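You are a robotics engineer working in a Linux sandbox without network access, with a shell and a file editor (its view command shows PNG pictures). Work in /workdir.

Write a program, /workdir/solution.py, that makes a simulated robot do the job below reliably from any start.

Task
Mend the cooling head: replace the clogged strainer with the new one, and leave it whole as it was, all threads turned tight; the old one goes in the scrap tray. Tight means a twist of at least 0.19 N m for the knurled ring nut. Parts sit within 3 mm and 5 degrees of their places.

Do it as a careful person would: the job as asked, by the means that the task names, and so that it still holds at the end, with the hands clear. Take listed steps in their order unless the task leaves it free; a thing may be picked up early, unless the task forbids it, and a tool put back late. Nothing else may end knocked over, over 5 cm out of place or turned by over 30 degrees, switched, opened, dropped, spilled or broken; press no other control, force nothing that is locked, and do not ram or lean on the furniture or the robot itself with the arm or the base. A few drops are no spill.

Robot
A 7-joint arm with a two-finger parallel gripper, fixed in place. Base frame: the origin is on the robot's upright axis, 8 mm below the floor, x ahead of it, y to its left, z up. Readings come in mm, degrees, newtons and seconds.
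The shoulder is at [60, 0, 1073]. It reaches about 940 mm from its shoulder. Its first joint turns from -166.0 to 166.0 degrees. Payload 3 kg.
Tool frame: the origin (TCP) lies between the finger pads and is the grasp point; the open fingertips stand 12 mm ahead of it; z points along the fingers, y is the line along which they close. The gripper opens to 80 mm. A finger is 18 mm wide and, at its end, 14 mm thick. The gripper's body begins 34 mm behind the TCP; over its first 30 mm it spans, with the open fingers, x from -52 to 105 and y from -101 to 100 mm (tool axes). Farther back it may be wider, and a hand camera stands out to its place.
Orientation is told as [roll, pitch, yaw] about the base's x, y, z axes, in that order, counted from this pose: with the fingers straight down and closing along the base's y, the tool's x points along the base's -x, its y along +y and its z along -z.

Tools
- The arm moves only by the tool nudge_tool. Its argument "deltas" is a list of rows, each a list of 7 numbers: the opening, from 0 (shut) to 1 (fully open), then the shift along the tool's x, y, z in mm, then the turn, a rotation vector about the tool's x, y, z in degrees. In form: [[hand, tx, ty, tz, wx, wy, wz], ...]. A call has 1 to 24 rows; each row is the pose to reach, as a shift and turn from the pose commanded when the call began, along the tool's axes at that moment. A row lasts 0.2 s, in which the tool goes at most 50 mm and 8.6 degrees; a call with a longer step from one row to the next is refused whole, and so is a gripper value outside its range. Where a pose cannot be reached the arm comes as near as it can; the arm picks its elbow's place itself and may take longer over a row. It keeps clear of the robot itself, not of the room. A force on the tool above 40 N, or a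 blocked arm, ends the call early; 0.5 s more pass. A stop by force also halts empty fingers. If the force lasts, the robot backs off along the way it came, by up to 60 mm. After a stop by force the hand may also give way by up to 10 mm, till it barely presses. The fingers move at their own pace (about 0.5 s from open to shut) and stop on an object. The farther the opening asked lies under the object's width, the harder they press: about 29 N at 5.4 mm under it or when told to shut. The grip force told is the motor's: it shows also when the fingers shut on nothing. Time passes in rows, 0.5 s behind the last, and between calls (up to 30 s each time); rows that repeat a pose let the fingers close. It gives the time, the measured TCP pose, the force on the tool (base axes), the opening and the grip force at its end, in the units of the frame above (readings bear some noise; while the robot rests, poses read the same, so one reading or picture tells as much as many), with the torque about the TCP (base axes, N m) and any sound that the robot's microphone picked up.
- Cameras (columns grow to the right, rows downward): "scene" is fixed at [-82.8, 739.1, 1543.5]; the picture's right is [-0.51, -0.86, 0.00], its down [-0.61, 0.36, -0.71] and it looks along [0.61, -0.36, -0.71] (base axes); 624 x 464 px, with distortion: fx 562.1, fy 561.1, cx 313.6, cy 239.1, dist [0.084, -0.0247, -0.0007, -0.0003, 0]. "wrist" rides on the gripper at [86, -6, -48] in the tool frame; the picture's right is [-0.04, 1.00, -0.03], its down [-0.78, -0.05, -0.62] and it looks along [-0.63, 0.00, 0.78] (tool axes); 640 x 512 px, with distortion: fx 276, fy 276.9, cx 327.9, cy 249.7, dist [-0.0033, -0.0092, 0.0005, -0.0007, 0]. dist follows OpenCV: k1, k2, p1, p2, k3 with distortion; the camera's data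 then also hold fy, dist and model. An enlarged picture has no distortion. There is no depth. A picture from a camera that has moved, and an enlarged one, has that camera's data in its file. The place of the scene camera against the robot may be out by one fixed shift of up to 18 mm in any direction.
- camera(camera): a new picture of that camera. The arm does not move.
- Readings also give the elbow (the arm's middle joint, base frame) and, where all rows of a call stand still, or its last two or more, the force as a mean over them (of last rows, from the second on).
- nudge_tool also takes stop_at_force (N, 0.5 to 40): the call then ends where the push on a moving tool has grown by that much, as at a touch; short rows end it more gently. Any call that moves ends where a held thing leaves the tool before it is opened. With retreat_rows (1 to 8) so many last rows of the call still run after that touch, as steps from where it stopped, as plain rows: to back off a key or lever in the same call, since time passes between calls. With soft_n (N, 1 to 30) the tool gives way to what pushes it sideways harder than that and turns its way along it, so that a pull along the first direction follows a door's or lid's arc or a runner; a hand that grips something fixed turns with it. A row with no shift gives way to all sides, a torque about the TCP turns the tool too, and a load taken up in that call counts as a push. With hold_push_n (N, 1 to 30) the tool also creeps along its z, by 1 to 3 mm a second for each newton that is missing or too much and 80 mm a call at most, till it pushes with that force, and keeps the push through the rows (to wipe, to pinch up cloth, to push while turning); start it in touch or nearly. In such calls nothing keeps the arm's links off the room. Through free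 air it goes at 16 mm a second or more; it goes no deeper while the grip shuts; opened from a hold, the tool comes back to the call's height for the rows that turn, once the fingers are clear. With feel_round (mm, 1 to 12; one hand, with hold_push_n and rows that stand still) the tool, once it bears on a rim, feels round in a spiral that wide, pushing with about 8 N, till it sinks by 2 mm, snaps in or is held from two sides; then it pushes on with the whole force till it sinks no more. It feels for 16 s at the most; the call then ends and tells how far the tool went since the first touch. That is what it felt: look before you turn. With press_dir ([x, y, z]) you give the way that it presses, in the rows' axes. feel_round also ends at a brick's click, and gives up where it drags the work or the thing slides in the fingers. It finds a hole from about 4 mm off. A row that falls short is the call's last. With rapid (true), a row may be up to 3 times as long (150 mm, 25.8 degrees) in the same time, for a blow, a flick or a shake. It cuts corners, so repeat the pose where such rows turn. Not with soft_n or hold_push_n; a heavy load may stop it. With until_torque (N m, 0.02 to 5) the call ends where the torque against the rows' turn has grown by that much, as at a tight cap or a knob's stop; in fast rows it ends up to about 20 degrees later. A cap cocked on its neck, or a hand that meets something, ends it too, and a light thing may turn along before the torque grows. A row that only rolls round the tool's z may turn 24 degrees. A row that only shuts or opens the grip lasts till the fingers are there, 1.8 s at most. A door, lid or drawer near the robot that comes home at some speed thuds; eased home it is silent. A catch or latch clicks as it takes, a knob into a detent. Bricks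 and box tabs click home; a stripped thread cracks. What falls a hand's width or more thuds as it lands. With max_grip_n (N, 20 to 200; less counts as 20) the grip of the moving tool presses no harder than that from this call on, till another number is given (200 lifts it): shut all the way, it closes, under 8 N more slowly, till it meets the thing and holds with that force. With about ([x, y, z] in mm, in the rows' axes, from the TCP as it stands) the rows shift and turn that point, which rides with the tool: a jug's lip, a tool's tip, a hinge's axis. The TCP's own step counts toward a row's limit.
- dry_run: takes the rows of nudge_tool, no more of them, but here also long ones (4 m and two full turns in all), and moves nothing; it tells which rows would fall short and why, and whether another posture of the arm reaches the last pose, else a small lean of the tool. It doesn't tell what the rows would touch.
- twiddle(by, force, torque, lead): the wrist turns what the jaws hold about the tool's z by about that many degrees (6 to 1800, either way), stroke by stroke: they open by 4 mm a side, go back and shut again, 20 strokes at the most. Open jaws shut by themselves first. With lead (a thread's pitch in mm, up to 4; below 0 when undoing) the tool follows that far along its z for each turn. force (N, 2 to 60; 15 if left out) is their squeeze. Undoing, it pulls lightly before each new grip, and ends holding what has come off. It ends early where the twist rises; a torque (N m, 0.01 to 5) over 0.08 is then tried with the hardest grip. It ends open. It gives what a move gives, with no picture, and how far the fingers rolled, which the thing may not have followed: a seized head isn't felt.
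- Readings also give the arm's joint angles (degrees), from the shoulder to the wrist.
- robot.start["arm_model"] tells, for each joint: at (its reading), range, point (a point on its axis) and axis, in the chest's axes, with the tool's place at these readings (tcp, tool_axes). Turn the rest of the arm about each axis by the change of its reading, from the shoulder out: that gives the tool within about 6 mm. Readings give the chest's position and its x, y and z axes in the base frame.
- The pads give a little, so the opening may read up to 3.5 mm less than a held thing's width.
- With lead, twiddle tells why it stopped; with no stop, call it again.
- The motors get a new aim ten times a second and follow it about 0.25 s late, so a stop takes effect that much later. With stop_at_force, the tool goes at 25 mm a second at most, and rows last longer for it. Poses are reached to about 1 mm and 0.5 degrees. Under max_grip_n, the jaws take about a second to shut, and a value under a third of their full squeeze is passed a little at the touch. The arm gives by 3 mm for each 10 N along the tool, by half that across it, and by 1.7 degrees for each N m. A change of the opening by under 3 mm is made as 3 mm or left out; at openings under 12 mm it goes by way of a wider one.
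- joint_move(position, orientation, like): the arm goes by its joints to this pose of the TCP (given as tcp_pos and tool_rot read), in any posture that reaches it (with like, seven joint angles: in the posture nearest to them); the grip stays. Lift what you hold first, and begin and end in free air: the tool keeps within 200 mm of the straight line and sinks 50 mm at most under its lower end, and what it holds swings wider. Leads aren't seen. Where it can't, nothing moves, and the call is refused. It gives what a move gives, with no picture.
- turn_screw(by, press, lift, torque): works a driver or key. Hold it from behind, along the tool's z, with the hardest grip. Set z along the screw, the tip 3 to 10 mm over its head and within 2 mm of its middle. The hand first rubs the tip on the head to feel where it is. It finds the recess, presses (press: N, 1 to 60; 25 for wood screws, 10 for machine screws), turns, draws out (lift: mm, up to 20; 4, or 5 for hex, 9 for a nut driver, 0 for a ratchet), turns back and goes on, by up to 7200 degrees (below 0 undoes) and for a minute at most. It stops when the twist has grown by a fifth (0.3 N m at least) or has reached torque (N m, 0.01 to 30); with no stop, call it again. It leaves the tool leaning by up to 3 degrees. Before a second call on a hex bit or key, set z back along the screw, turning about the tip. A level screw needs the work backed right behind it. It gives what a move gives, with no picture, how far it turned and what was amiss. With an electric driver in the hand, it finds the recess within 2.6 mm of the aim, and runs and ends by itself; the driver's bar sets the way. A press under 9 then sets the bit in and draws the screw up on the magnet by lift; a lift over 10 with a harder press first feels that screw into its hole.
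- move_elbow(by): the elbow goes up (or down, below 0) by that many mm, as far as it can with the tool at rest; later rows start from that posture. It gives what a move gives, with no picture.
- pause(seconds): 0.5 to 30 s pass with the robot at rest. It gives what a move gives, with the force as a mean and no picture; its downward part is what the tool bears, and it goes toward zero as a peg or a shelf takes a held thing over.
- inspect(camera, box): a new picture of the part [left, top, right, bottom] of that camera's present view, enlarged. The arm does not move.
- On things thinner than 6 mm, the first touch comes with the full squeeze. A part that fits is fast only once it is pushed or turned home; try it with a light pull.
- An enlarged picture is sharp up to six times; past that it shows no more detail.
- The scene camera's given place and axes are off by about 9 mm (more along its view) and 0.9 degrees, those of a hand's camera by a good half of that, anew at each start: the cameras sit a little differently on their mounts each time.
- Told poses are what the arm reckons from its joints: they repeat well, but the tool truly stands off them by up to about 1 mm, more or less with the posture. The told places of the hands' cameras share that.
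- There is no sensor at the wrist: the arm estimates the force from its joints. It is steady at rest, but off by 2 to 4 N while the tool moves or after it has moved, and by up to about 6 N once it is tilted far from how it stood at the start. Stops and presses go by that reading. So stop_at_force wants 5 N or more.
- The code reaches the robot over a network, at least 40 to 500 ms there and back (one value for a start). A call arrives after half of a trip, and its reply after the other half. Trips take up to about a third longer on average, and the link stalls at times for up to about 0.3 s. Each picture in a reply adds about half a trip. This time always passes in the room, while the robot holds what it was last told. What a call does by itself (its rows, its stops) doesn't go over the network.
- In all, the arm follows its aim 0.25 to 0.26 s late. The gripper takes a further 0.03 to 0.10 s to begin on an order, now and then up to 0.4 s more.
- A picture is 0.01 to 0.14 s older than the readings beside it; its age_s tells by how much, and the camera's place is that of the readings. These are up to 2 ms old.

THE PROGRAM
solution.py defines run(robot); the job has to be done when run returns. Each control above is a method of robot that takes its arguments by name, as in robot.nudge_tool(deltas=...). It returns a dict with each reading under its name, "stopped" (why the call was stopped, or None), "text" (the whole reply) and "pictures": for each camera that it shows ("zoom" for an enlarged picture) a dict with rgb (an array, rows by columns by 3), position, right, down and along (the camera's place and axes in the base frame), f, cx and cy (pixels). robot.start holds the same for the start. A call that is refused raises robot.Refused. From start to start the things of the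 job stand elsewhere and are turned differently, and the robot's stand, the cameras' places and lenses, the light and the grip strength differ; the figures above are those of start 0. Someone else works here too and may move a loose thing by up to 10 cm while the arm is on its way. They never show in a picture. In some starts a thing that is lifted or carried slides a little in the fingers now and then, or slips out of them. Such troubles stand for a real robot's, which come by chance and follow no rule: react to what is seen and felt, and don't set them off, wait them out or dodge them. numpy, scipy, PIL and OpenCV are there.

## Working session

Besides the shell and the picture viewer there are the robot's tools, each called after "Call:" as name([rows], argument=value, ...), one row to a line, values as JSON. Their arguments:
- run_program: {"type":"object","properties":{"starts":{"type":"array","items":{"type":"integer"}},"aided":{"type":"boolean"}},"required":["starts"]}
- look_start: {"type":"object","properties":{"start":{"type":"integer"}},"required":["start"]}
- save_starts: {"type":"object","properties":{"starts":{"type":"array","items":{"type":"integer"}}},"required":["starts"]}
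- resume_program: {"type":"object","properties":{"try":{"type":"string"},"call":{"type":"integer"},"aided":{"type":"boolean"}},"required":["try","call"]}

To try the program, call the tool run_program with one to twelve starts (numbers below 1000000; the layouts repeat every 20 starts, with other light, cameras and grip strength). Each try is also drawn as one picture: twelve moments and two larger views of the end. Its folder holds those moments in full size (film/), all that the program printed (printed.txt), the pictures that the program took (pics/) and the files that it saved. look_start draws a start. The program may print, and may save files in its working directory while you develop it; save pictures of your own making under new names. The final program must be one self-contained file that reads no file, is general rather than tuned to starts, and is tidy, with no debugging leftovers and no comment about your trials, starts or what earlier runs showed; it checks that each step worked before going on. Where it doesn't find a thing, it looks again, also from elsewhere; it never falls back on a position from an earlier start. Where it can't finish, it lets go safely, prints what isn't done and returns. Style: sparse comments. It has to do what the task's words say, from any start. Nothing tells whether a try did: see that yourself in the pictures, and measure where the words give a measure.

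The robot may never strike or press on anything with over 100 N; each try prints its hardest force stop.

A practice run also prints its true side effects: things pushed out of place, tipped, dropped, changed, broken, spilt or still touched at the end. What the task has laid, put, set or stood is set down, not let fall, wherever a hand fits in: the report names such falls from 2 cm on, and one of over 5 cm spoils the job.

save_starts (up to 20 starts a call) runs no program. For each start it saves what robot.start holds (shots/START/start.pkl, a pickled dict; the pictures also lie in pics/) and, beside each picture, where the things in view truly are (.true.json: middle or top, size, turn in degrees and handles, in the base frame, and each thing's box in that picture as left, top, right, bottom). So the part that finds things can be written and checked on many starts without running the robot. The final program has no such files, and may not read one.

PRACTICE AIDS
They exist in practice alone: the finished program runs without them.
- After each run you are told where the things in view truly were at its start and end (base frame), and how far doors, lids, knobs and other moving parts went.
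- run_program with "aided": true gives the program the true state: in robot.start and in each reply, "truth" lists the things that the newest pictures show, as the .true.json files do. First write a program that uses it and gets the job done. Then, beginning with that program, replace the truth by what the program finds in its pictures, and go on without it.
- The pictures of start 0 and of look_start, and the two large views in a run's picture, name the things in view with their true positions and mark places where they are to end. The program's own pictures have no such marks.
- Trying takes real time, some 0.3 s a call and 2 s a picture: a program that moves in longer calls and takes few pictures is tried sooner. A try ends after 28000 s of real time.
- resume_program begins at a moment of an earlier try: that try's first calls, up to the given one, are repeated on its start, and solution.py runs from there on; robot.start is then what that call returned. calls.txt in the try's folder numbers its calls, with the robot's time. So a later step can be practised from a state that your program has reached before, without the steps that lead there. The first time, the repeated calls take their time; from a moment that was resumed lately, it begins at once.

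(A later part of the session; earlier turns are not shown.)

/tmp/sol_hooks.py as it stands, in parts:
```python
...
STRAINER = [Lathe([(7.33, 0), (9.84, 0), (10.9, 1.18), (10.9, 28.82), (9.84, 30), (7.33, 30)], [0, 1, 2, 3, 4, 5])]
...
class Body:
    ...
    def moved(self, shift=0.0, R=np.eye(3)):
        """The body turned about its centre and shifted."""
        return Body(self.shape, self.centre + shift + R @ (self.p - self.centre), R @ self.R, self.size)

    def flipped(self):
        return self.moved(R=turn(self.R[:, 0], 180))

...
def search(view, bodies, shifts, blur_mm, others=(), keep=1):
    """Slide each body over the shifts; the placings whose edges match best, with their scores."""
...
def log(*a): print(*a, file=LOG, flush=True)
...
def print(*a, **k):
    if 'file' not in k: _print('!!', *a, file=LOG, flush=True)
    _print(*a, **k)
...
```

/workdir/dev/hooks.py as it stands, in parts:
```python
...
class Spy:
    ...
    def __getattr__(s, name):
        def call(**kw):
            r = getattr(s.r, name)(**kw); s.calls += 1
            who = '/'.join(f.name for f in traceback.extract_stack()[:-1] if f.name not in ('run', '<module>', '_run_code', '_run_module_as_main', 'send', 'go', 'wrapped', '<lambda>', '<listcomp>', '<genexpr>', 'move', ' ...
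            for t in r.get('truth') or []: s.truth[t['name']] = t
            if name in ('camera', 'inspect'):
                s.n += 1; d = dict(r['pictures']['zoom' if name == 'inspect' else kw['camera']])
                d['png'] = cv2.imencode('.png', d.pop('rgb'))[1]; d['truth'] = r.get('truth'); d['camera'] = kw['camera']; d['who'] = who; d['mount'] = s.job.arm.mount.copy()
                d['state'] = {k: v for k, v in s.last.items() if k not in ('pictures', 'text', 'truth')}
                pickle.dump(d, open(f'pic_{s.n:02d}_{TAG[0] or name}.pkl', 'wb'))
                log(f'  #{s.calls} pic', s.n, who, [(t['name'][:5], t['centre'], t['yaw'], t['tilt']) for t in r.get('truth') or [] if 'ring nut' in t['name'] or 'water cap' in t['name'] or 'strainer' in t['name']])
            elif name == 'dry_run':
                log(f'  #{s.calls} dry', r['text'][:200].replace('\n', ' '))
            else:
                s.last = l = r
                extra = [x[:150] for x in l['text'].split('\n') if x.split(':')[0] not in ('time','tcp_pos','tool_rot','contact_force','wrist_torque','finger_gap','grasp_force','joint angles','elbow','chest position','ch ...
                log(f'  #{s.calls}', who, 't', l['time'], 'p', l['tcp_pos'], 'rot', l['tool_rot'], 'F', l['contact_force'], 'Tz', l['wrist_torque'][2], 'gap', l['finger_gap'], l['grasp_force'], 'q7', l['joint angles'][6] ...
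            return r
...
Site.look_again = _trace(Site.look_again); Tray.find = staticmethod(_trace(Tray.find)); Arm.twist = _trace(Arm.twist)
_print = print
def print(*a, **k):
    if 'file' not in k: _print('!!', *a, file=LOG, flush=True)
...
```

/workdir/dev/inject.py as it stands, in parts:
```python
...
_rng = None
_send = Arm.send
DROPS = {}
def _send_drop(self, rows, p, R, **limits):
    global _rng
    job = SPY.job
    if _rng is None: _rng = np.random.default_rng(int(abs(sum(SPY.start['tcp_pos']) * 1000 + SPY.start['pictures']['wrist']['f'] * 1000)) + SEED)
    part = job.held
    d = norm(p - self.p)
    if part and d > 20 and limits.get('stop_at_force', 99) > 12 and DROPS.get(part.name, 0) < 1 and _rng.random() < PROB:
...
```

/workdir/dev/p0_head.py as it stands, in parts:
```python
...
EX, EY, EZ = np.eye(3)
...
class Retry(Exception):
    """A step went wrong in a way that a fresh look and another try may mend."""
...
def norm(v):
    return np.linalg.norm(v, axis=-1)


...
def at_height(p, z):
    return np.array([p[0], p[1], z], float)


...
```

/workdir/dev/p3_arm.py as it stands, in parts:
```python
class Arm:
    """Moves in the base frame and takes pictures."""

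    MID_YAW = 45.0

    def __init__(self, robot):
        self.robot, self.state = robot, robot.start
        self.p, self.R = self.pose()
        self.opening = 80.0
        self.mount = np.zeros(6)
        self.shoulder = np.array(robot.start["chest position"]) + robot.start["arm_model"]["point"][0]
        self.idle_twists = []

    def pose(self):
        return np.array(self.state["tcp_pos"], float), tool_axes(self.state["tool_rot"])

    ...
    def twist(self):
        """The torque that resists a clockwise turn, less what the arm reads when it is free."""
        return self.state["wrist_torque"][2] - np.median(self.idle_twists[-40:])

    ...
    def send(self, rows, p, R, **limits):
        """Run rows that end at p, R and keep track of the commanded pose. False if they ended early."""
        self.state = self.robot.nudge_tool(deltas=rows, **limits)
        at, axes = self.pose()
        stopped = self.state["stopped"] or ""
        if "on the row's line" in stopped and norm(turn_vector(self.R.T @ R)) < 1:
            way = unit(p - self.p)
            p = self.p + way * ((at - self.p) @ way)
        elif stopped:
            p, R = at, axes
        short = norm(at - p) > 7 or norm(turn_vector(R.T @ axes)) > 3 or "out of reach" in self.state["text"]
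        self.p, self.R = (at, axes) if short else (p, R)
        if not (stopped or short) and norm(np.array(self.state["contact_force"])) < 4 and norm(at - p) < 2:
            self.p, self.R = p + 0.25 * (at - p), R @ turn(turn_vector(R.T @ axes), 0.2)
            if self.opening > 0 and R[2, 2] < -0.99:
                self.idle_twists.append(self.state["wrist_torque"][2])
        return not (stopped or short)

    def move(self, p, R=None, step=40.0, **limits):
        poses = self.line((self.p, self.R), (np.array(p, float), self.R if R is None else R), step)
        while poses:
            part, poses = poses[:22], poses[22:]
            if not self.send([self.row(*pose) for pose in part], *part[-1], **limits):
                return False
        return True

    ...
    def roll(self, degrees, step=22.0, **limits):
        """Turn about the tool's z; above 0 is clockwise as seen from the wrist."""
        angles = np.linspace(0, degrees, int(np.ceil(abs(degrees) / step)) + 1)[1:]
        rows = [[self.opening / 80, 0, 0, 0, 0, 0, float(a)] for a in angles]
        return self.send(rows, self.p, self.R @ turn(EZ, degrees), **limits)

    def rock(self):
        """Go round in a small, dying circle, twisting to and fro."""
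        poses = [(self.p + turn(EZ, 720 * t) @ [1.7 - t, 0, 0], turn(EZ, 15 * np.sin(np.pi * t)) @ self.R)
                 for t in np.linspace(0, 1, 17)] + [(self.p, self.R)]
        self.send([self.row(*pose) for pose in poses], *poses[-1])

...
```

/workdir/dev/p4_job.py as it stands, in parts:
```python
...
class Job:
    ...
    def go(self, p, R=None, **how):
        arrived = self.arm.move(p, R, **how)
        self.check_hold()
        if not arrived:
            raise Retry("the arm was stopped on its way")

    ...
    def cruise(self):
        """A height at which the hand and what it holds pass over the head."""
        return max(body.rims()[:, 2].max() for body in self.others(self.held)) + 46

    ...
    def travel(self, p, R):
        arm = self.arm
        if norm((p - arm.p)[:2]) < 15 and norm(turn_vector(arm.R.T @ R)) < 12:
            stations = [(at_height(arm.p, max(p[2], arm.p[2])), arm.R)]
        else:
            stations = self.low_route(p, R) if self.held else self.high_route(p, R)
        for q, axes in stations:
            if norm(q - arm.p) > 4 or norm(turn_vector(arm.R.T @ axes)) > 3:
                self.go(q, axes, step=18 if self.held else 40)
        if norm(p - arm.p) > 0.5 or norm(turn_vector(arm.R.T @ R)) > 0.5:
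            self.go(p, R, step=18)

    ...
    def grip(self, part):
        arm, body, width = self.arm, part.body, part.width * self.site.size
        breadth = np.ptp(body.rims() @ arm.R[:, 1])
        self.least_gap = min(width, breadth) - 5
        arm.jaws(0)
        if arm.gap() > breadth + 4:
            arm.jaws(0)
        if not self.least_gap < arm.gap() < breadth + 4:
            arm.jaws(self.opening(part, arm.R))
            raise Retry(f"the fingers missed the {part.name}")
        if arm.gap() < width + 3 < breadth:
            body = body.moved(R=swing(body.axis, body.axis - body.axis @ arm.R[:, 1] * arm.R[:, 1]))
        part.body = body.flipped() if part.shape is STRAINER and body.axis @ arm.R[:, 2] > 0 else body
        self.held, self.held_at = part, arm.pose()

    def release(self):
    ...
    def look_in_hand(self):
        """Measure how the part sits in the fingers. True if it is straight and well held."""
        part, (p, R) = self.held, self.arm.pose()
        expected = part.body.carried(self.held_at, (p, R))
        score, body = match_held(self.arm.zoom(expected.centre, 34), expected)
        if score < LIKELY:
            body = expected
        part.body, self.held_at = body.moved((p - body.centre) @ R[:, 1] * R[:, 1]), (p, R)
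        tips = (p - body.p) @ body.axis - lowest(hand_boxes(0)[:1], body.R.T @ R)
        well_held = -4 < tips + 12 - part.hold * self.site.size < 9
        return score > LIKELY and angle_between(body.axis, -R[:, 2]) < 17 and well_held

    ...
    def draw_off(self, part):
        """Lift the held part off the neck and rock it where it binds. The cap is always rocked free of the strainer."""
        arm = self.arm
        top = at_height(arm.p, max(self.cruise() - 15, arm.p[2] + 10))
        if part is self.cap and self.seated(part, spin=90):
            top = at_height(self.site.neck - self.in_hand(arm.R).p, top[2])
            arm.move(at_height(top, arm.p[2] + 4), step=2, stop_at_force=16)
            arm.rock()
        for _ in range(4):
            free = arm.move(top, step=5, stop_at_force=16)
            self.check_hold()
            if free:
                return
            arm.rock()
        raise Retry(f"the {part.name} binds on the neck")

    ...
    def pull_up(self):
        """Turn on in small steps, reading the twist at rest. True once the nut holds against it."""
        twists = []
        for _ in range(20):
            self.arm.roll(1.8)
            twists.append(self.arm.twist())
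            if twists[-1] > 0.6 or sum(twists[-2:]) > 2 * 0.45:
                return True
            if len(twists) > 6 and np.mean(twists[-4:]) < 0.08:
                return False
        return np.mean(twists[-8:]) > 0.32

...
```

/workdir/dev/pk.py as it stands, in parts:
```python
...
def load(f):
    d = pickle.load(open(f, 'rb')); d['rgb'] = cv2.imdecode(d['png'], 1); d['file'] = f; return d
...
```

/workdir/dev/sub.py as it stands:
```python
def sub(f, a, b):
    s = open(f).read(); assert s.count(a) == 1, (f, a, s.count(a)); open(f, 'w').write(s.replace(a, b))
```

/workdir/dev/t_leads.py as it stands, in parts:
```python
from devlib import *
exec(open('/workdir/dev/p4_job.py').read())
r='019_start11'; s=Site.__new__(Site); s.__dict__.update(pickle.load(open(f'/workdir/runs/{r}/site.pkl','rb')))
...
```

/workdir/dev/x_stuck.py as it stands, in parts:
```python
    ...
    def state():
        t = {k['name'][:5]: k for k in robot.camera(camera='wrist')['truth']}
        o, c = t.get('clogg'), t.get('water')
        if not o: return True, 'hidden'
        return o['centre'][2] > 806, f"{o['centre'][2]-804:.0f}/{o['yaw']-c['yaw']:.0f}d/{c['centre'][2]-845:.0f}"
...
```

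```bash
cd /workdir && W=200 dev/lg 028_start12 | sed -n '/#160 pic/,/#200 /p' | grep -v ' dry '
```

```text
 #160 pic 33 test/look_in_hand/zoom [(new s [620 -363 736] 93 0) (water [504 -284 767] -83 0) (knurl [517 -186 728] -143 0)]
> match_held 0.85 <[ 504. -284.21 767.75] bot 744.7 tilt 0.2 yaw 97.2> (0.3s)
> look_in_hand True (0.4s)
> choose [ 612.59 -214.08 834.63] [ 0. 0. -24.8] (0.0s)
 #162 test/mount/travel t 260.4 p [499.6 -283.9 801.2] rot [0.1 0.6 -8.9] F [-0.3 -2.1 -3.2] gap 31.0 34.1 
 #163 test/mount/travel t 262.2 p [600.8 -302 800.2] rot [0.1 0.7 -8.9] F [0.3 -1.8 -1.2] gap 31.0 34.2 
 #164 test/mount/travel t 263.8 p [600.5 -302.1 860.6] rot [0.1 0.7 -8.9] F [-0.1 -1.4 -3] gap 31.0 34.2 
 #165 test/mount/travel t 265.5 p [614.5 -215.5 860.7] rot [0 0.6 -8.9] F [-0.8 -2.1 -2.4] gap 31.0 34.2 
 #166 test/mount/travel t 266.8 p [610.3 -212.5 860.8] rot [-0.2 0.3 -24.8] F [-0.7 0.2 -3] gap 31.0 33.8 
 #167 pic 34 test/mount/look_in_hand/zoom [(new s [620 -363 736] 93 0) (water [614 -214 856] -99 0) (knurl [517 -186 728] -143 0) (clogg [616 -216 799] -99 0)]
> match_held 0.83 <[ 614.58 -214.87 855.98] bot 832.9 tilt 0.4 yaw 81.3> (0.3s)
> look_in_hand True (0.3s)
 #168 test/mount t 268.3 p [610.3 -213 854.4] rot [-0.2 0.4 -24.7] F [-0.1 -0.8 -2.4] gap 31.0 33.8 
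 #169 test/mount/touch_down t 272.3 p [610.4 -213.9 837.7] rot [0.2 0.1 -24.7] F [0.5 -3.9 0.4] gap 31.0 34.2 ["stopped in row 17: the force on the tool changed by as much as was asked; the commanded 
 #170 test/mount t 274.0 p [610.2 -213.3 862.2] rot [-0.1 0.5 -24.7] F [-1.9 -1.8 -1.2] gap 31.0 33.9 
 #171 pic 35 test/mount/look_in_hand/zoom [(new s [620 -363 736] 93 0) (water [614 -214 857] -99 0) (knurl [517 -186 728] -143 0) (clogg [618 -215 822] -99 9)]
> match_held 0.87 <[ 614.52 -214.96 857.14] bot 834.0 tilt 0.4 yaw 81.0> (0.3s)
> look_in_hand True (0.3s)
 #172 test/mount t 275.5 p [610.2 -213.1 856] rot [-0.1 0.6 -24.7] F [-0.5 -1.9 -1] gap 31.0 34.6 
 #173 test/mount/touch_down t 278.0 p [611.2 -214 851] rot [-0.2 0.2 -24.7] F [-0.5 -0.6 -1.7] gap 31.0 34.0 ["stopped in row 9: the force on the tool changed by as much as was asked; the commanded po
 #174 test/mount t 279.3 p [610 -213.4 861.7] rot [0.2 0.5 -24.7] F [0.7 -2.1 -1.8] gap 31.0 34.6 
 #175 pic 36 test/mount/look_in_hand/zoom [(new s [620 -363 736] 93 0) (water [614 -215 857] -99 1) (knurl [517 -186 728] -143 0) (clogg [618 -215 822] -99 9)]
> match_held 0.87 <[ 614.1 -215.25 856.86] bot 833.5 tilt 1.2 yaw 80.8> (0.3s)
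> look_in_hand True (0.3s)
 #176 test/mount t 280.7 p [609 -213 855.9] rot [0.2 2.1 -24.2] F [-0.8 -0.8 -1.2] gap 31.0 33.8 
 #177 test/mount/touch_down t 285.1 p [610.3 -213.4 838.1] rot [0 1.5 -24.2] F [1.6 -3.3 1.3] gap 31.0 34.2 ["stopped in row 18: the force on the tool changed by as much as was asked; the commanded po
 #178 test/mount t 286.8 p [608.9 -213.1 861] rot [0.1 2.3 -24.2] F [-1.3 -2.8 -1.2] gap 31.0 34.4 
 #179 pic 37 test/mount/look_in_hand/zoom [(new s [620 -363 736] 93 0) (water [613 -214 856] -99 0) (knurl [517 -186 728] -143 0) (clogg [617 -215 820] -99 11)]
> match_held 0.84 <[ 612.99 -214.69 856.01] bot 832.9 tilt 0.3 yaw 81.4> (0.3s)
> look_in_hand True (0.3s)
 #180 test/mount t 288.3 p [611.3 -214.3 855.6] rot [0.2 2.9 -24.2] F [0.8 -2.4 -1.1] gap 31.0 34.1 
 #181 test/mount/touch_down t 290.8 p [612.3 -214.5 850.7] rot [0.1 2.5 -24.1] F [-0.4 -1.7 -2.9] gap 31.0 33.8 ["stopped in row 9: the force on the tool changed by as much as was asked; the commanded
 #182 test/mount t 292.1 p [611.6 -214.2 862.2] rot [-0.2 2.9 -24.1] F [-1.5 -1.3 -2.9] gap 31.0 34.8 
 #183 pic 38 test/mount/look_in_hand/zoom [(new s [620 -363 736] 93 0) (water [616 -215 857] -99 2) (knurl [517 -186 728] -143 0) (clogg [620 -217 823] -99 8)]
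> match_held 0.85 <[ 615.76 -216.26 857.52] bot 833.9 tilt 2.1 yaw 81.1> (0.3s)
> look_in_hand True (0.3s)
 #184 test/mount t 293.6 p [610 -212.1 856.4] rot [-0.2 5.4 -24.1] F [0.7 -0.6 -1.7] gap 31.0 33.9 
 #185 test/mount/touch_down t 298.1 p [611.4 -212.8 837.7] rot [-0.1 5.1 -24.1] F [0.1 -2.9 -0.4] gap 31.0 34.0 ["stopped in row 19: the force on the tool changed by as much as was asked; the commande
 #186 test/mount t 299.8 p [609.7 -211.4 861.6] rot [0 5.2 -24.1] F [-1.5 -1.8 -2.6] gap 31.0 33.7 
 #187 pic 39 test/mount/look_in_hand/zoom [(new s [620 -363 736] 93 0) (water [613 -213 856] -99 1) (knurl [517 -186 728] -143 0) (clogg [617 -215 799] -97 0)]
> match_held 0.84 <[ 613.69 -213.31 856.23] bot 832.9 tilt 1.1 yaw 81.0> (0.3s)
> look_in_hand True (0.3s)
 #188 test/mount t 301.3 p [609.2 -214.7 855.5] rot [0 6.8 -24.1] F [0.1 -3.1 -1.6] gap 31.0 33.6 
 #189 test/mount/touch_down t 304.7 p [609.7 -214.9 843.5] rot [0.2 6.6 -24.1] F [-0.6 -0.7 0.4] gap 31.0 34.2 ["stopped in row 14: the force on the tool changed by as much as was asked; the commanded
 #190 test/mount t 306.2 p [609.4 -214.5 862.1] rot [0.2 6.7 -24.1] F [-0.8 -1.6 -1.6] gap 31.0 34.1 
> choose [ 502.88 -285.57 748.42] [ 0. 6.3 -8.7] (0.4s)
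 #192 test/mount/park/travel t 308.7 p [614 -214.9 861.5] rot [0.2 6.8 -8.7] F [-1.8 -2.1 -1.8] gap 31.0 34.1 
 #193 test/mount/park/travel t 310.4 p [600.2 -302.1 861.4] rot [0.2 6.8 -8.8] F [0.2 -0.3 -1.9] gap 31.0 34.4 
 #194 test/mount/park/travel t 312.1 p [599.4 -302.1 801.8] rot [0.2 6.7 -8.8] F [0.4 -1.9 -1] gap 31.0 33.8 
 #195 test/mount/park/travel t 314.1 p [499 -284.5 802.5] rot [0.1 6.7 -8.8] F [-0.8 -2.5 -0.6] gap 31.0 33.9 
 #196 pic 40 test/mount/park/look [(new s [620 -363 736] 93 0) (water [503 -285 797] -84 0) (knurl [517 -186 728] -143 0) (clogg [617 -216 799] -97 0)]
> look_again True (0.1s)
 #197 test/mount/park/set_down/travel t 315.5 p [498.2 -284.2 771.2] rot [0.1 6.8 -8.8] F [-0.6 -2.2 -1.2] gap 31.0 34.3 
 #198 test/mount/park/set_down/touch_down t 320.1 p [498.6 -284.2 747.6] rot [0.1 6.7 -8.8] F [-1 -1.1 -0.3] gap 31.0 34.2 ["stopped in row 19: the force on the tool changed by as much as was asked; t
 #199 test/mount/park/set_down/release/jaws t 321.8 p [498.6 -284.2 747.6] rot [0.1 6.7 -8.8] F [-0.5 -1.7 -1.2] gap 41.9 0.1 
```

View /tmp/a.png

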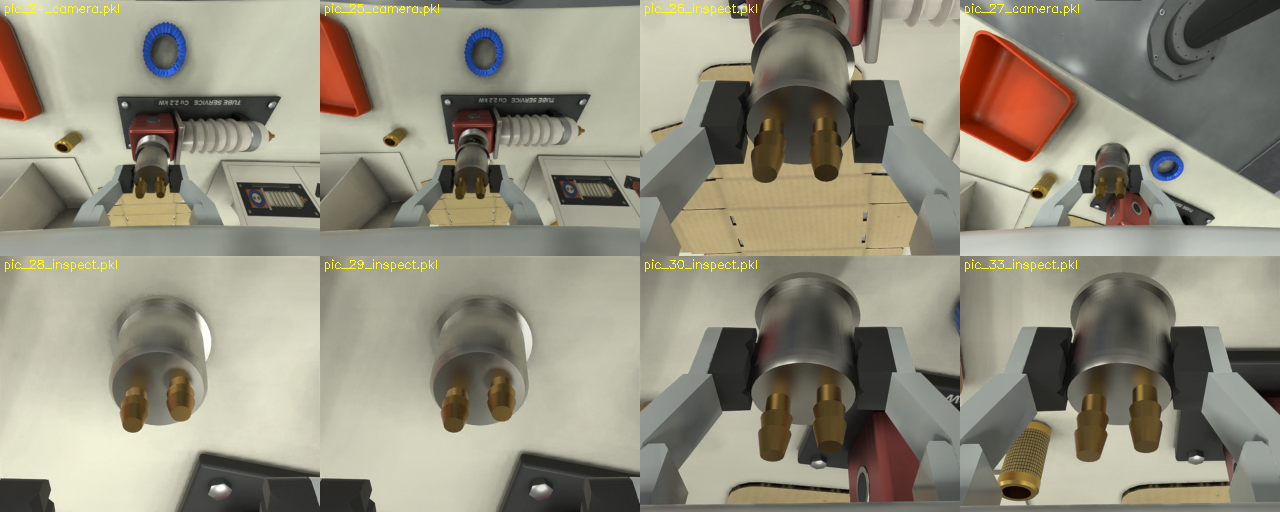

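```bash
cd /workdir && for s in 100 101 102 104 105 106 107 108 109; do echo -n "$s: "; grep -E '^> (twist|pull_up)' runs/023_start$s/log.txt | awk '{printf "%s ", $3}' | rev | cut -c1-170 | rev; echo; done; grep -h "row's line" runs/028_start12/calls.txt | head -2; sed -n 1,5p runs/028_start12/calls.txt | cut -c1-300; ls runs/028_start12 | grep -v pic_
```

```text
100: 
101: 
102: 
104: 
105: 
106: 
107: 
108: 
109: 
1 0.1 s camera
2 0.4 s inspect
3 4.0 s nudge_tool
4 4.2 s camera
5 4.5 s inspect
calls.txt
film
film.png
log.txt
pics
printed.txt
site.pkl
solution.pybash: rev: command not found
bash: rev: command not found
bash: rev: command not found
bash: rev: command not found
bash: rev: command not found
bash: rev: command not found
bash: rev: command not found
bash: rev: command not found
bash: rev: command not found
bash: rev: command not found
bash: rev: command not found
bash: rev: command not found
bash: rev: command not found
bash: rev: command not found
bash: rev: command not found
bash: rev: command not found
bash: rev: command not found
bash: rev: command not found
```

```bash
cd /workdir && python3 - <<'E'
import re,glob,numpy as np
for r in sorted(glob.glob('runs/023_*')):
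    F=[]
    for l in open(r+'/log.txt'):
        if 'travel' in l and ' F [' in l:
            F.append(eval(re.search(r' F (\[.*?\])',l).group(1)))
    F=np.array(F); n=np.linalg.norm(F,axis=1)
    print(r,len(F),'share<4: %.2f  <5: %.2f  max %.1f'%((n<4).mean(),(n<5).mean(),n.max()), F.mean(0).round(1), F.std(0).round(1))
E
```

```text
runs/023_start100 66 share<4: 1.00  <5: 1.00  max 3.1 [0.4 0.6 0.1] [0.8 0.9 1.1]
runs/023_start101 64 share<4: 0.95  <5: 1.00  max 4.2 [-0.8  0.6 -1.8] [0.6 0.8 0.7]
runs/023_start102 64 share<4: 1.00  <5: 1.00  max 3.8 [-0.4  1.2  1.4] [0.9 1.  1.1]
runs/023_start103 67 share<4: 1.00  <5: 1.00  max 3.2 [ 0.8 -0.2  0.6] [0.8 0.7 0.8]
runs/023_start104 69 share<4: 1.00  <5: 1.00  max 3.1 [-0.2 -1.1  0.3] [0.8 0.8 0.9]
runs/023_start105 62 share<4: 0.94  <5: 1.00  max 4.7 [-1.4  1.7 -0.1] [1.1 1.  1. ]
runs/023_start106 61 share<4: 0.98  <5: 1.00  max 4.2 [-1.5  0.3  0.1] [0.9 1.  1. ]
runs/023_start107 109 share<4: 1.00  <5: 1.00  max 3.5 [ 0.5 -0.5 -0.7] [0.7 0.8 0.9]
runs/023_start108 59 share<4: 1.00  <5: 1.00  max 3.5 [-0.5 -0.5 -0.2] [1.  0.8 1.1]
runs/023_start109 64 share<4: 1.00  <5: 1.00  max 3.8 [ 0.2 -1.2  0.2] [0.8 0.8 1. ]
```

```bash
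cd /workdir && for s in 100 101 102 104 105 106 107 108 109; do echo -n "$s: "; grep -E '^> (twist|pull_up)' runs/023_start$s/log.txt | awk '{print $3}' | tail -26 | tr '\n' ' '; echo; done
```

```text
100: 0.11 0.09 0.16 0.17 0.11 0.07 0.02 0.20 0.19 0.20 0.30 0.24 0.21 0.23 0.53 0.62 True 
101: -0.09 -0.06 -0.04 False 0.01 -0.15 -0.04 -0.08 0.07 -0.14 -0.11 False -0.02 0.27 0.27 0.17 0.10 0.15 0.28 0.26 0.15 0.24 0.30 0.59 0.64 True 
102: 0.02 0.01 False -0.08 0.08 0.11 0.14 0.10 0.08 0.12 0.12 0.06 0.05 0.08 False 0.19 0.15 0.14 0.18 0.15 0.19 0.27 0.31 0.31 0.78 True 
104: 0.07 0.07 0.08 0.06 0.07 0.03 -0.17 0.07 0.07 -0.04 False 0.03 -0.16 0.04 0.04 0.04 0.01 0.04 0.07 0.02 False 0.30 0.36 0.37 0.56 True 
105: 0.05 -0.08 0.08 0.07 0.08 0.00 0.05 0.00 0.02 False 0.02 0.02 0.19 0.19 0.19 0.14 0.17 0.11 0.14 0.25 0.29 0.34 0.28 0.58 0.49 True 
106: 0.04 -0.05 0.06 -0.01 -0.04 0.04 0.13 0.09 0.30 0.29 0.35 0.38 0.40 0.38 0.36 0.78 True 
107: 0.00 0.19 0.06 -0.05 -0.10 -0.15 -0.13 -0.14 False 0.00 -0.02 -0.04 -0.05 0.14 0.19 0.25 0.23 0.24 0.36 0.32 0.35 0.43 0.44 0.40 0.88 True 
108: -0.00 -0.10 0.12 False -0.01 0.05 0.12 0.03 0.10 0.07 0.20 -0.03 0.05 False 0.13 0.16 -0.08 0.00 0.14 0.06 0.11 False 0.28 0.58 0.39 True 
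109: -0.04 -0.07 False 0.02 0.07 0.08 0.05 -0.01 0.05 0.14 0.12 False 0.08 0.10 0.05 -0.06 0.04 0.01 0.14 False 0.34 0.41 0.34 0.47 0.48 True 
```

```bash
cd /workdir/dev && python3 - <<'E'
from sub import sub
sub('p4_job.py','''        for _ in range(20):
            self.arm.roll(1.8)
            twists.append(self.arm.twist())
            if twists[-1] > 0.6 or sum(twists[-2:]) > 2 * 0.45:
                return True
''','''        for _ in range(28):
            self.arm.roll(1.8)
            twists.append(self.arm.twist())
            if twists[-1] > 0.7 or sum(twist > 0.42 for twist in twists) > 4:
                return True
''')
sub('p3_arm.py','''    MID_YAW = 45.0
''','''    MID_YAW = 45.0
    GIVE = np.array([0.15, 0.15, 0.4])
''')
sub('p3_arm.py','''        self.p, self.R = (at, axes) if short else (p, R)
        if not (stopped or short) and norm(np.array(self.state["contact_force"])) < 4 and norm(at - p) < 2:
''','''        # The commanded pose is never farther from the measured one than the arm gives under its load.
        force = np.array(self.state["contact_force"]) @ axes
        slack = 1.4 + self.GIVE * abs(force)
        p = at + axes @ np.clip((p - at) @ axes, -slack, slack)
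        self.p, self.R = (at, axes) if short else (p, R)
        if not (stopped or short) and norm(force) < 4.5:
''')
sub('p4_job.py','''        part.body = body.flipped() if part.shape is STRAINER and body.axis @ arm.R[:, 2] > 0 else body
        self.held, self.held_at = part, arm.pose()
''','''        self.hold(part, body.flipped() if part.shape is STRAINER and body.axis @ arm.R[:, 2] > 0 else body)

    def hold(self, part, body):
        """Take the part as riding with the tool from now on, midway between the fingers."""
        p, R = self.held_at = self.arm.pose()
        self.held, part.body = part, body.moved((p - body.centre) @ R[:, 1] * R[:, 1])
''')
sub('p4_job.py','''        part.body, self.held_at = body.moved((p - body.centre) @ R[:, 1] * R[:, 1]), (p, R)
''','''        self.hold(part, body)
''')
sub('hooks.py','''_print = print
''','''_send = Arm.send
def _send_log(self, rows, p, R, **k):
    r = _send(self, rows, p, R, **k); at = self.pose()[0]
    if norm(at - p) > 1.6 and r: log('  drift', at - p, 'kept', at - self.p)
    return r
Arm.send = _send_log
_print = print
''')
sub('hooks.py',"""'send', 'go',""","""'send', '_send_log', 'go',""")
E
grep -n "grip_nut(178\|STROKE" p4_job.py; ./build hooks.py stick.py
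```

```text
143:    STROKE, PITCH = 240.0, 1.0
727:            arm.roll(-self.STROKE, step=18)
729:            level = arm.p + self.PITCH * self.STROKE / 360 * EZ
753:            self.grip_nut(178)
755:            free = all(arm.roll(self.STROKE / 2, step=5, until_torque=0.25) and arm.twist() < 0.25 for _ in range(2))
```

```bash
cd /workdir/dev && python3 - <<'E'
from sub import sub
sub('p4_job.py','''            level = arm.p + self.PITCH * self.STROKE / 360 * EZ
            self.go(level + 4 * EZ, step=2)
            if arm.pose()[0][2] > level[2] + 2.6:
''','''            level, before = arm.p + self.PITCH * self.STROKE / 360 * EZ, arm.pose()[0]
            self.go(level + 4 * EZ, step=2)
            if arm.pose()[0][2] > max(level[2], before[2]) + 2.2:
''')
sub('p4_job.py','''        arm = self.arm
        top = at_height(arm.p, max(self.cruise() - 15, arm.p[2] + 10))
''','''        arm = self.arm
        start, top = arm.p, at_height(arm.p, max(self.cruise() - 15, arm.p[2] + 10))
''')
sub('p4_job.py','''            arm.rock()
        raise Retry(f"the {part.name} binds on the neck")
''','''            arm.rock()
        arm.move(at_height(arm.pose()[0], max(arm.pose()[0][2] - 3, start[2])), step=2)
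        self.release()
        raise Retry(f"the {part.name} binds on the neck")
''')
E
./build hooks.py stick.py
cd /workdir; python3 - <<'E'
import re,glob,numpy as np
for r in sorted(glob.glob('runs/023_*')):
    L=[l for l in open(r+'/log.txt') if 'unscrew' in l and ' p [' in l]
    z=lambda l: eval(re.search(r' p (\[.*?\])',l).group(1))[2]
    print(r,[round(z(b)-z(a),1) for a,b in zip(L,L[1:]) if 'unscrew/roll' in a])
E
```

```text
runs/023_start100 [0.0, 0.0, 0.0, 3.7]
runs/023_start101 [0.0, 0.1, 0.0, 3.3]
runs/023_start102 [0.0, 0.0, 0.1, 0.0, 3.8]
runs/023_start103 [0.1, 0.0, 0.0, 0.0, 4.4]
runs/023_start104 [0.2, 0.0, 0.0, 0.0, 3.4]
runs/023_start105 [0.0, 0.0, 0.1, 0.0, 4.4]
runs/023_start106 [0.1, 0.0, 0.0, 0.0, 3.7]
runs/023_start107 [0.0, 0.0, 0.0, 0.1, 0.1, 4.5]
runs/023_start108 [0.1, 0.0, 0.1, 0.0, 4.1]
runs/023_start109 [0.0, 0.0, 0.0, 0.0, 0.1, 5.1]
```

Call:
run_program(starts=[12,3,9], aided=true)

```text
start 12: the program ran to its end; ended at 686 s after 449 calls; force stops 0; side effects: none; picture: runs/029_start12/film.png
truly, at the start (base frame, mm): new strainer middle [620.0, -363.0, 736.0], turned 93.0 degrees; water cap middle [617.0, -216.0, 819.0], turned -99.0 degrees; knurled ring nut middle [617.0, -216.0, 799.0], turned -99.0 degrees; scrap tray top [502.0, -412.0, 724.0], turned -19.0 degrees
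truly, at the end (base frame, mm): new strainer middle [620.0, -363.0, 736.0], turned 93.0 degrees; water cap middle [557.0, 24.0, 743.0], turned -98.0 degrees; knurled ring nut middle [524.0, -189.0, 728.0], turned -141.0 degrees; clogged strainer middle [500.0, -410.0, 739.0], turned -158.0 degrees; scrap tray top [502.0, -412.0, 724.0], turned -19.0 degrees; scrap tray middle [502.0, -412.0, 733.0], turned -19.0 degrees; brown mailer tuck flap middle [738.0, -259.0, 721.0], turned to -0.0 degrees (shut 90.0, open 0.0)
truly, parts that move: brown mailer tuck flap turns from 90 (shut) to 0 (open) degrees: -0 at the start, -0 to -0 on the way, -0 at the end; brown mailer lid turns from 90 (shut) to 0 (open) degrees: -0 at the start, -0 to -0 on the way, -0 at the end; brown mailer right lid wing turns from 90 (shut) to 0 (open) degrees: 0 at the start, 0 to 0 on the way, 0 at the end; brown mailer left lid wing turns from 90 (shut) to 0 (open) degrees: 0 at the start, 0 to 0 on the way, 0 at the end; brown mailer back wall turns from 90 (shut) to 0 (open) degrees: -0 at the start, -0 to -0 on the way, -0 at the end; brown mailer right back ear turns from 90 (shut) to 0 (open) degrees: 0 at the start, 0 to 0 on the way, 0 at the end; brown mailer left back ear turns from 90 (shut) to 0 (open) degrees: 0 at the start, 0 to 0 on the way, 0 at the end; brown mailer right outer wall turns from 90 (shut) to 0 (open) degrees: -0 at the start, -0 to -0 on the way, -0 at the end
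rock wedged False 5 True -> stuck False
rock wedged True 3 True -> stuck False
norock wedged True 3 True -> stuck True
Trying again: the strainer came out with the cap.
Trying again: the place meant for the cap is no longer free.
Done: the new strainer is in, the head is closed and tight, the old strainer is in the tray.

start 3: the program ran to its end; ended at 1421 s after 873 calls; force stops 0; side effects: none; picture: runs/029_start3/film.png
truly, at the start (base frame, mm): new strainer middle [840.0, -66.0, 743.0], turned 79.0 degrees; water cap middle [767.0, 9.0, 823.0], turned -82.0 degrees; knurled ring nut middle [767.0, 9.0, 803.0], turned -82.0 degrees; scrap tray top [757.0, -214.0, 731.0], turned 88.0 degrees
truly, at the end (base frame, mm): new strainer middle [840.0, -66.0, 743.0], turned 79.0 degrees; water cap middle [657.0, 49.0, 750.0], turned -97.0 degrees; knurled ring nut middle [677.0, -71.0, 735.0], turned -127.0 degrees; clogged strainer middle [762.0, 11.0, 809.0], turned -112.0 degrees; scrap tray top [757.0, -214.0, 731.0], turned 88.0 degrees; scrap tray middle [757.0, -214.0, 741.0], turned 88.0 degrees; brown mailer tuck flap middle [926.0, 41.0, 729.0], turned to -0.0 degrees (shut 90.0, open 0.0)
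truly, parts that move: brown mailer tuck flap turns from 90 (shut) to 0 (open) degrees: -0 at the start, -0 to -0 on the way, -0 at the end; brown mailer lid turns from 90 (shut) to 0 (open) degrees: -0 at the start, -0 to -0 on the way, -0 at the end; brown mailer right lid wing turns from 90 (shut) to 0 (open) degrees: 0 at the start, 0 to 0 on the way, 0 at the end; brown mailer left lid wing turns from 90 (shut) to 0 (open) degrees: 0 at the start, 0 to 0 on the way, 0 at the end; brown mailer back wall turns from 90 (shut) to 0 (open) degrees: -0 at the start, -0 to -0 on the way, -0 at the end; brown mailer right back ear turns from 90 (shut) to 0 (open) degrees: 0 at the start, 0 to 0 on the way, 0 at the end; brown mailer left back ear turns from 90 (shut) to 0 (open) degrees: 0 at the start, 0 to 0 on the way, 0 at the end; brown mailer right outer wall turns from 90 (shut) to 0 (open) degrees: -0 at the start, -0 to -0 on the way, -0 at the end
rock wedged True 1 False -> stuck False
rock wedged True 0 True -> stuck False
norock wedged True 0 False -> stuck True
Trying again: the strainer came out with the cap.
Stopped: the cap could not be brought to its place. Not done: test; put the clogged strainer in the tray.

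start 9: the program ran to its end; ended at 649 s after 470 calls; force stops 0; side effects: none; picture: runs/029_start9/film.png
truly, at the start (base frame, mm): new strainer middle [494.0, 301.0, 734.0], turned 153.0 degrees; water cap middle [475.0, 434.0, 816.0], turned -32.0 degrees; knurled ring nut middle [475.0, 434.0, 796.0], turned -32.0 degrees; scrap tray top [626.0, 292.0, 722.0], turned 149.0 degrees; leaflet middle [248.0, 740.0, 851.0], turned -24.0 degrees
truly, at the end (base frame, mm): new strainer middle [494.0, 301.0, 734.0], turned 153.0 degrees; water cap middle [324.0, 405.0, 741.0], turned -32.0 degrees; knurled ring nut middle [414.0, 344.0, 726.0], turned 163.0 degrees; clogged strainer middle [625.0, 289.0, 738.0], turned -63.0 degrees; scrap tray top [626.0, 292.0, 722.0], turned 149.0 degrees; scrap tray middle [626.0, 292.0, 732.0], turned 149.0 degrees; brown mailer tuck flap middle [567.0, 560.0, 720.0], turned to -0.0 degrees (shut 90.0, open 0.0)
truly, parts that move: brown mailer tuck flap turns from 90 (shut) to 0 (open) degrees: -0 at the start, -0 to -0 on the way, -0 at the end; brown mailer lid turns from 90 (shut) to 0 (open) degrees: -0 at the start, -0 to -0 on the way, -0 at the end; brown mailer right lid wing turns from 90 (shut) to 0 (open) degrees: 0 at the start, 0 to 0 on the way, 0 at the end; brown mailer left lid wing turns from 90 (shut) to 0 (open) degrees: 0 at the start, 0 to 0 on the way, 0 at the end; brown mailer back wall turns from 90 (shut) to 0 (open) degrees: -0 at the start, -0 to -0 on the way, -0 at the end; brown mailer right back ear turns from 90 (shut) to 0 (open) degrees: 0 at the start, 0 to 0 on the way, 0 at the end; brown mailer left back ear turns from 90 (shut) to 0 (open)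 degrees: 0 at the start, 0 to 0 on the way, 0 at the end; brown mailer right outer wall turns from 90 (shut) to 0 (open) degrees: -0 at the start, -0 to -0 on the way, -0 at the end
rock wedged True 3 True -> stuck True
Trying again: the strainer came out with the cap.
Trying again: the place meant for the cap is no longer free.
rock wedged False 5 True -> stuck False
norock wedged False 5 True -> stuck False
Done: the new strainer is in, the head is closed and tight, the old strainer is in the tray.
```

```bash
cd /workdir; W=220 dev/lg 029_start3 | grep -v ' dry ' | sed -n '/norock wedged/,$p' | grep -v 'travel t' | head -90
```

```text
!! norock wedged True 0 False -> stuck True
 #246 pic 48 test/take_cap_off/look_in_hand/zoom [(new s [840 -66 743] 79 0) (water [766 9 845] -83 5) (knurl [677 -71 735] -127 0) (clogg [767 9 824] -113 3)]
> match_held 0.88 <[766.65 8.79 845.43] bot 822.0 tilt 4.9 yaw 97.4> (0.3s)
> look_in_hand True (0.4s)
> choose [657.36 48.89 755.22] [-0. 4.8 7.8] (0.5s)
 #254 pic 49 test/take_cap_off/park/look [(new s [840 -66 743] 79 0) (water [657 49 804] -83 0) (knurl [677 -71 735] -127 0) (clogg [656 49 782] -113 13)]
> look_again True (0.1s)
 #256 test/take_cap_off/park/set_down/touch_down t 424.9 p [658.1 49.1 768.6] rot [0.1 4.8 7.8] F [-0.6 0.1 1.9] gap 30.2 36.0 ["stopped in row 10: the force on the tool changed by as much as was asked; the commanded pos
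 #257 test/take_cap_off/park/set_down/release/jaws t 426.7 p [658.1 49.1 768.6] rot [0.1 4.8 7.8] F [-0.1 0.6 1.4] gap 41.3 0.0 
> choose [657.77 49.06 767.91] [0. 0. 7.8] (0.0s)
 #261 test/take_cap_off/locate/jaws t 431.0 p [657.8 48.8 828.4] rot [-0.2 0.1 7.8] F [0 -1.6 -0.2] gap 47.2 0.0 
 #262 pic 50 test/take_cap_off/locate/look_at/zoom [(new s [840 -66 743] 79 0) (water [657 48 761] -84 0) (knurl [677 -71 735] -127 0) (clogg [656 49 743] -113 0)]
> match_level 0.77 <[656.44 48.22 763.34] bot 741.4 tilt 0.0 yaw 90.2> (0.5s)
> match_part 0.83 <[657.3 48.44 761.55] bot 739.6 tilt 0.0 yaw 95.7> (0.3s)
> off_head True (0.0s)
!! Trying again: the strainer came out with the cap.
> choose [657.3 48.44 766.12] [0. 0. 7.8] (0.0s)
 #265 pic 51 test/take_cap_off/locate/look_at/zoom [(new s [840 -66 743] 79 0) (water [657 48 761] -84 0) (knurl [677 -71 735] -127 0) (clogg [656 49 743] -113 0)]
> match_level 0.82 <[657.3 48.38 761.55] bot 739.6 tilt 0.0 yaw 95.7> (0.4s)
> seated False (0.0s)
 #266 test/take_cap_off/pick t 435.8 p [657.7 48.6 818.2] rot [-0.2 0.1 7.8] F [-0.4 -1.1 2.3] gap 47.2 0.1 
 #267 test/take_cap_off/pick t 438.7 p [656.8 48.6 765.6] rot [-0.2 0.1 7.8] F [-0.8 -0.8 0] gap 47.2 0.0 
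 #268 test/take_cap_off/pick/grip/jaws t 440.5 p [657 48.5 765.9] rot [-0.2 0.1 7.8] F [-0.5 -0.7 0.4] gap 30.5 36.0 
 #269 test/take_cap_off/pick t 442.3 p [657 48.3 790.7] rot [-0.2 0.1 7.8] F [0.4 -0.7 -2.2] gap 30.5 35.6 
 #270 pic 52 test/take_cap_off/look_in_hand/zoom [(new s [840 -66 743] 79 0) (water [657 48 786] -84 0) (knurl [677 -71 735] -127 0) (clogg [656 50 755] -113 1)]
> match_held 0.89 <[657.53 48.6 786.75] bot 764.8 tilt 0.1 yaw 96.2> (0.3s)
> look_in_hand True (0.3s)
> choose [766.45 8.65 837.32] [0. 0. 9.4] (0.0s)
 #278 pic 53 test/take_cap_off/mount/look_in_hand/zoom [(new s [840 -66 743] 79 0) (water [767 9 861] -83 1) (knurl [677 -71 735] -127 0) (clogg [764 14 826] -114 23)]
> match_held 0.90 <[767.46 8.96 861.46] bot 839.3 tilt 0.5 yaw 97.5> (0.3s)
> look_in_hand True (0.3s)
 #279 test/take_cap_off/mount t 455.2 p [766.9 8.8 859.8] rot [0 0.2 9.7] F [-0.9 -2.7 -1] gap 30.5 35.9 
 #280 test/take_cap_off/mount/touch_down t 458.0 p [766.9 8.9 851.8] rot [0.1 0.2 9.6] F [-0.4 -1.1 1.1] gap 30.5 35.8 ["stopped in row 10: the force on the tool changed by as much as was asked; the commanded pose now li
 #281 test/take_cap_off/mount t 459.4 p [766.6 8.9 865.9] rot [0 0.2 9.6] F [0.7 -1 -3.3] gap 30.5 35.8 
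 #282 pic 54 test/take_cap_off/mount/look_in_hand/zoom [(new s [840 -66 743] 79 0) (water [767 8 861] -83 2) (knurl [677 -71 735] -127 0) (clogg [764 11 829] -112 10)]
> match_held 0.86 <[767.25 8.56 862.12] bot 839.5 tilt 2.2 yaw 97.4> (0.3s)
> look_in_hand True (0.3s)
 #283 test/take_cap_off/mount t 461.2 p [766.4 8.7 860.2] rot [-0.3 -1.7 10.1] F [-0.4 -1 -0.3] gap 30.5 35.9 
 #284 test/take_cap_off/mount/touch_down t 464.6 p [767 8.2 850.5] rot [-0.2 -2.2 10.1] F [0.6 -0.5 0.6] gap 30.2 36.0 ["stopped in row 13: the force on the tool changed by as much as was asked; the commanded pose now li
 #285 test/take_cap_off/mount t 466.3 p [765.8 8.5 866.1] rot [-0.5 -1.9 10.1] F [0 0.1 -2.2] gap 30.2 36.0 
 #286 pic 55 test/take_cap_off/mount/look_in_hand/zoom [(new s [840 -66 743] 79 0) (water [766 8 862] -83 5) (knurl [677 -71 735] -127 0) (clogg [765 7 827] -113 4)]
> match_held 0.87 <[766.59 8.53 862.41] bot 838.8 tilt 5.4 yaw 97.3> (0.3s)
> look_in_hand True (0.3s)
 #287 test/take_cap_off/mount t 468.1 p [764.5 7.8 860] rot [-0.8 -7.5 10.7] F [-1.2 0.2 0.4] gap 30.2 36.0 
 #288 test/take_cap_off/mount/touch_down t 473.2 p [764.6 8.2 836.4] rot [-0.8 -7.4 10.7] F [-1.4 -2.6 1.4] gap 30.2 36.2 ["stopped in row 21: the force on the tool changed by as much as was asked; the commanded pose now
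 #289 test/take_cap_off/mount t 475.2 p [764 7.8 865.1] rot [-0.8 -7.4 10.7] F [0.1 -0.9 -3] gap 30.2 35.3 
 #290 pic 56 test/take_cap_off/mount/look_in_hand/zoom [(new s [840 -66 743] 79 0) (water [765 8 861] -85 11) (knurl [677 -71 735] -127 0) (clogg [762 11 809] -112 40)]
> match_held 0.88 <[764.81 8.06 862.46] bot 837.5 tilt 10.6 yaw 95.1> (0.3s)
> look_in_hand True (0.4s)
 #291 test/take_cap_off/mount t 477.3 p [768 8.3 859.8] rot [0.8 3.1 13.3] F [-1.1 -0.3 -0.8] gap 30.2 35.7 
 #292 test/take_cap_off/mount/touch_down t 480.8 p [769 10 848] rot [0.8 3 13.3] F [-0.4 0.8 0.1] gap 30.0 35.4 ["stopped in row 14: the force on the tool changed by as much as was asked; the commanded pose now lies on t
 #293 test/take_cap_off/mount t 482.4 p [769 9.8 865.8] rot [0.7 3 13.3] F [-0.7 -1.8 -2.3] gap 30.0 34.9 
 #294 pic 57 test/take_cap_off/mount/look_in_hand/zoom [(new s [840 -66 743] 79 0) (water [769 10 862] -83 8) (knurl [677 -71 735] -127 0) (clogg [762 11 809] -112 40)]
> match_held 0.88 <[769.25 9.66 863.09] bot 838.9 tilt 7.5 yaw 96.6> (0.3s)
> look_in_hand True (0.4s)
 #295 test/take_cap_off/mount t 484.5 p [766.2 10.9 859.9] rot [-0.7 -4.2 14.4] F [0.1 0.2 -0.6] gap 30.0 34.9 
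 #296 test/take_cap_off/mount/touch_down t 488.6 p [766.4 13.3 843] rot [0 -4.5 14.3] F [-2.1 -1.9 1.9] gap 29.7 33.2 ["stopped in row 17: the force on the tool changed by as much as was asked; the commanded pose now lie
 #297 test/take_cap_off/mount t 490.5 p [766.5 13.4 865.3] rot [0 -4.5 14.3] F [0.2 -1.4 -2.2] gap 29.7 33.2 
 drift [ 0.68 1.9 -0.27] kept [ 0.52 1.38 -0.2 ]
 #298 pic 58 test/take_cap_off/mount/look_in_hand/zoom [(new s [840 -66 743] 79 0) (water [767 13 862] -90 17) (knurl [677 -71 735] -127 0) (clogg [762 11 809] -112 39)]
> match_held 0.85 <[767.83 13.58 862.62] bot 836.4 tilt 16.7 yaw 89.6> (0.5s)
> look_in_hand False (0.5s)
> choose [655.01 48.57 752.18] [ -0. -21.2 7.8] (0.4s)
 #305 pic 59 test/take_cap_off/mount/park/look [(new s [840 -66 743] 79 0) (water [657 50 807] -97 1) (knurl [677 -71 735] -127 0) (clogg [762 11 809] -112 39)]
> look_again True (0.1s)
 #307 test/take_cap_off/mount/park/set_down/touch_down t 508.3 p [655.1 49 752.4] rot [0.1 -21.2 7.5] F [-1.9 -1.6 2.2] gap 29.7 32.6 ["stopped in row 19: the force on the tool changed by as much as was asked; the comman
 #308 test/take_cap_off/mount/park/set_down/release/jaws t 510.1 p [655.1 49 752.4] rot [0.1 -21.2 7.5] F [-1.2 -1.3 1.2] gap 40.5 0.0 
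> choose [657.13 49.27 754.79] [0. 0. 7.8] (0.0s)
 #313 test/take_cap_off/locate/jaws t 516.7 p [656.9 48.8 815] rot [-0.1 0.1 7.9] F [0.5 0.2 1.4] gap 47.5 0.1 
 #314 pic 60 test/take_cap_off/locate/look_at/zoom [(new s [840 -66 743] 79 0) (water [657 49 750] -98 0) (knurl [677 -71 735] -127 0) (clogg [762 11 809] -112 39)]
> match_level 0.88 <[657.02 49.34 750.22] bot 728.2 tilt 0.0 yaw 82.2> (0.4s)
> seated False (0.0s)
 #315 test/take_cap_off/pick t 518.6 p [657.1 49.1 806.4] rot [0 0.1 7.9] F [0 0.2 0.7] gap 47.5 0.1 
 #316 test/take_cap_off/pick t 521.5 p [657.2 50.1 754.2] rot [-0.1 0.1 7.9] F [-0.3 -1.7 2.1] gap 47.5 0.0 
 #317 test/take_cap_off/pick/grip/jaws t 523.3 p [657.2 50.1 754.4] rot [0 0 7.9] F [0.1 -1.4 1.4] gap 29.4 36.0 
 #318 test/take_cap_off/pick t 525.1 p [656.9 49.9 779.5] rot [-0.1 0.1 7.9] F [-1.8 -0.7 -0.4] gap 29.4 36.2 
 #319 pic 61 test/take_cap_off/look_in_hand/zoom [(new s [840 -66 743] 79 0) (water [657 50 775] -98 0) (knurl [677 -71 735] -127 0) (clogg [762 11 809] -112 39)]
> match_held 0.86 <[656.8 49.94 775.36] bot 753.4 tilt 0.0 yaw 82.5> (0.3s)
> look_in_hand True (0.3s)
> choose [767.08 8.84 837.52] [ 0. 0. 23.2] (0.0s)
 #327 pic 62 test/take_cap_off/mount/look_in_hand/zoom [(new s [840 -66 743] 79 0) (water [767 8 860] -82 0) (knurl [677 -71 735] -127 0) (clogg [762 11 809] -112 39)]
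> match_held 0.89 <[767.8 8.44 861.15] bot 839.1 tilt 0.2 yaw 97.5> (0.3s)
> look_in_hand True (0.3s)
 #328 test/take_cap_off/mount t 538.3 p [767.7 8.9 859.9] rot [0.1 -0.1 23.1] F [-0.2 -0.8 -0.6] gap 29.4 35.7 
 #329 test/take_cap_off/mount/touch_down t 541.6 p [767.4 9.5 850.6] rot [0.2 -0.1 23.1] F [-1.1 -0.1 0.2] gap 29.4 35.8 ["stopped in row 12: the force on the tool changed by as much as was asked; the commanded pose now 
 #330 test/take_cap_off/mount t 543.0 p [766.8 8.5 865.9] rot [0.1 -0.1 23.1] F [-1 -0.3 -3.1] gap 29.4 36.3 
 #331 pic 63 test/take_cap_off/mount/look_in_hand/zoom [(new s [840 -66 743] 79 0) (water [766 8 861] -82 1) (knurl [677 -71 735] -127 0) (clogg [762 11 809] -112 39)]
> match_held 0.86 <[766.68 8.78 861.34] bot 839.0 tilt 1.3 yaw 97.7> (0.3s)
> look_in_hand True (0.3s)
 #332 test/take_cap_off/mount t 544.8 p [766.4 9.1 859.4] rot [0 -1.3 23.1] F [-1 -0.7 0.6] gap 29.4 35.9 
```

```bash
cd /workdir && for s in 12 3 9; do echo $s $(grep -c drift runs/029_start$s/log.txt); done; grep -B1 drift runs/029_start9/log.txt | grep -v '^--' | sed -E 's/ t [0-9.]+ p.*F/ F/; s/ Tz.*//' | paste - - | grep -v _draw_stuck' F' | cut -c1-170 | head -30
```

```text
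12 12
3 14
9 11
  #50 bring/pick/unscrew F [3.1, 2.2, -9.9]	  drift [ 0.43 -0.16 -4.13] kept [ 0.43 -0.16 -4.13]
  #57 bring/pick/unscrew F [4.1, -2.0, -8.6]	  drift [ 0.5  -0.26 -3.7 ] kept [ 0.5  -0.26 -3.7 ]
  #64 bring/pick/unscrew F [6.6, -0.5, -5.6]	  drift [ 0.96 -0.09 -3.63] kept [ 0.96 -0.09 -3.63]
  #71 bring/pick/unscrew F [3.4, 2.8, -9.2]	  drift [ 0.48 -0.21 -4.06] kept [ 0.48 -0.21 -4.06]
  #78 bring/pick/unscrew F [3.6, -0.4, -8.6]	  drift [ 0.16 -0.38 -3.67] kept [ 0.16 -0.38 -3.67]
  #208 test/take_cap_off/bring/park/travel F [1.4, -0.6, -0.3]	  drift [ 1.45 -0.71  1.18] kept [ 1.09 -0.53  0.88]
  #345 test/bring/mount/touch_down F [1.5, -0.2, 4.4]	  drift [-0.11  0.34  1.69] kept [-0.11  0.34  1.69]
  #457 bring/scrap/travel F [0.6, 0.7, 0.3]	  drift [-0.02  1.13 -1.52] kept [-0.01  0.85 -1.14]
  #470 stand_clear F [0.1, 0.4, 0.6]	  drift [ 0.24 -1.91  0.58] kept [ 0.15 -1.41  0.43]
```

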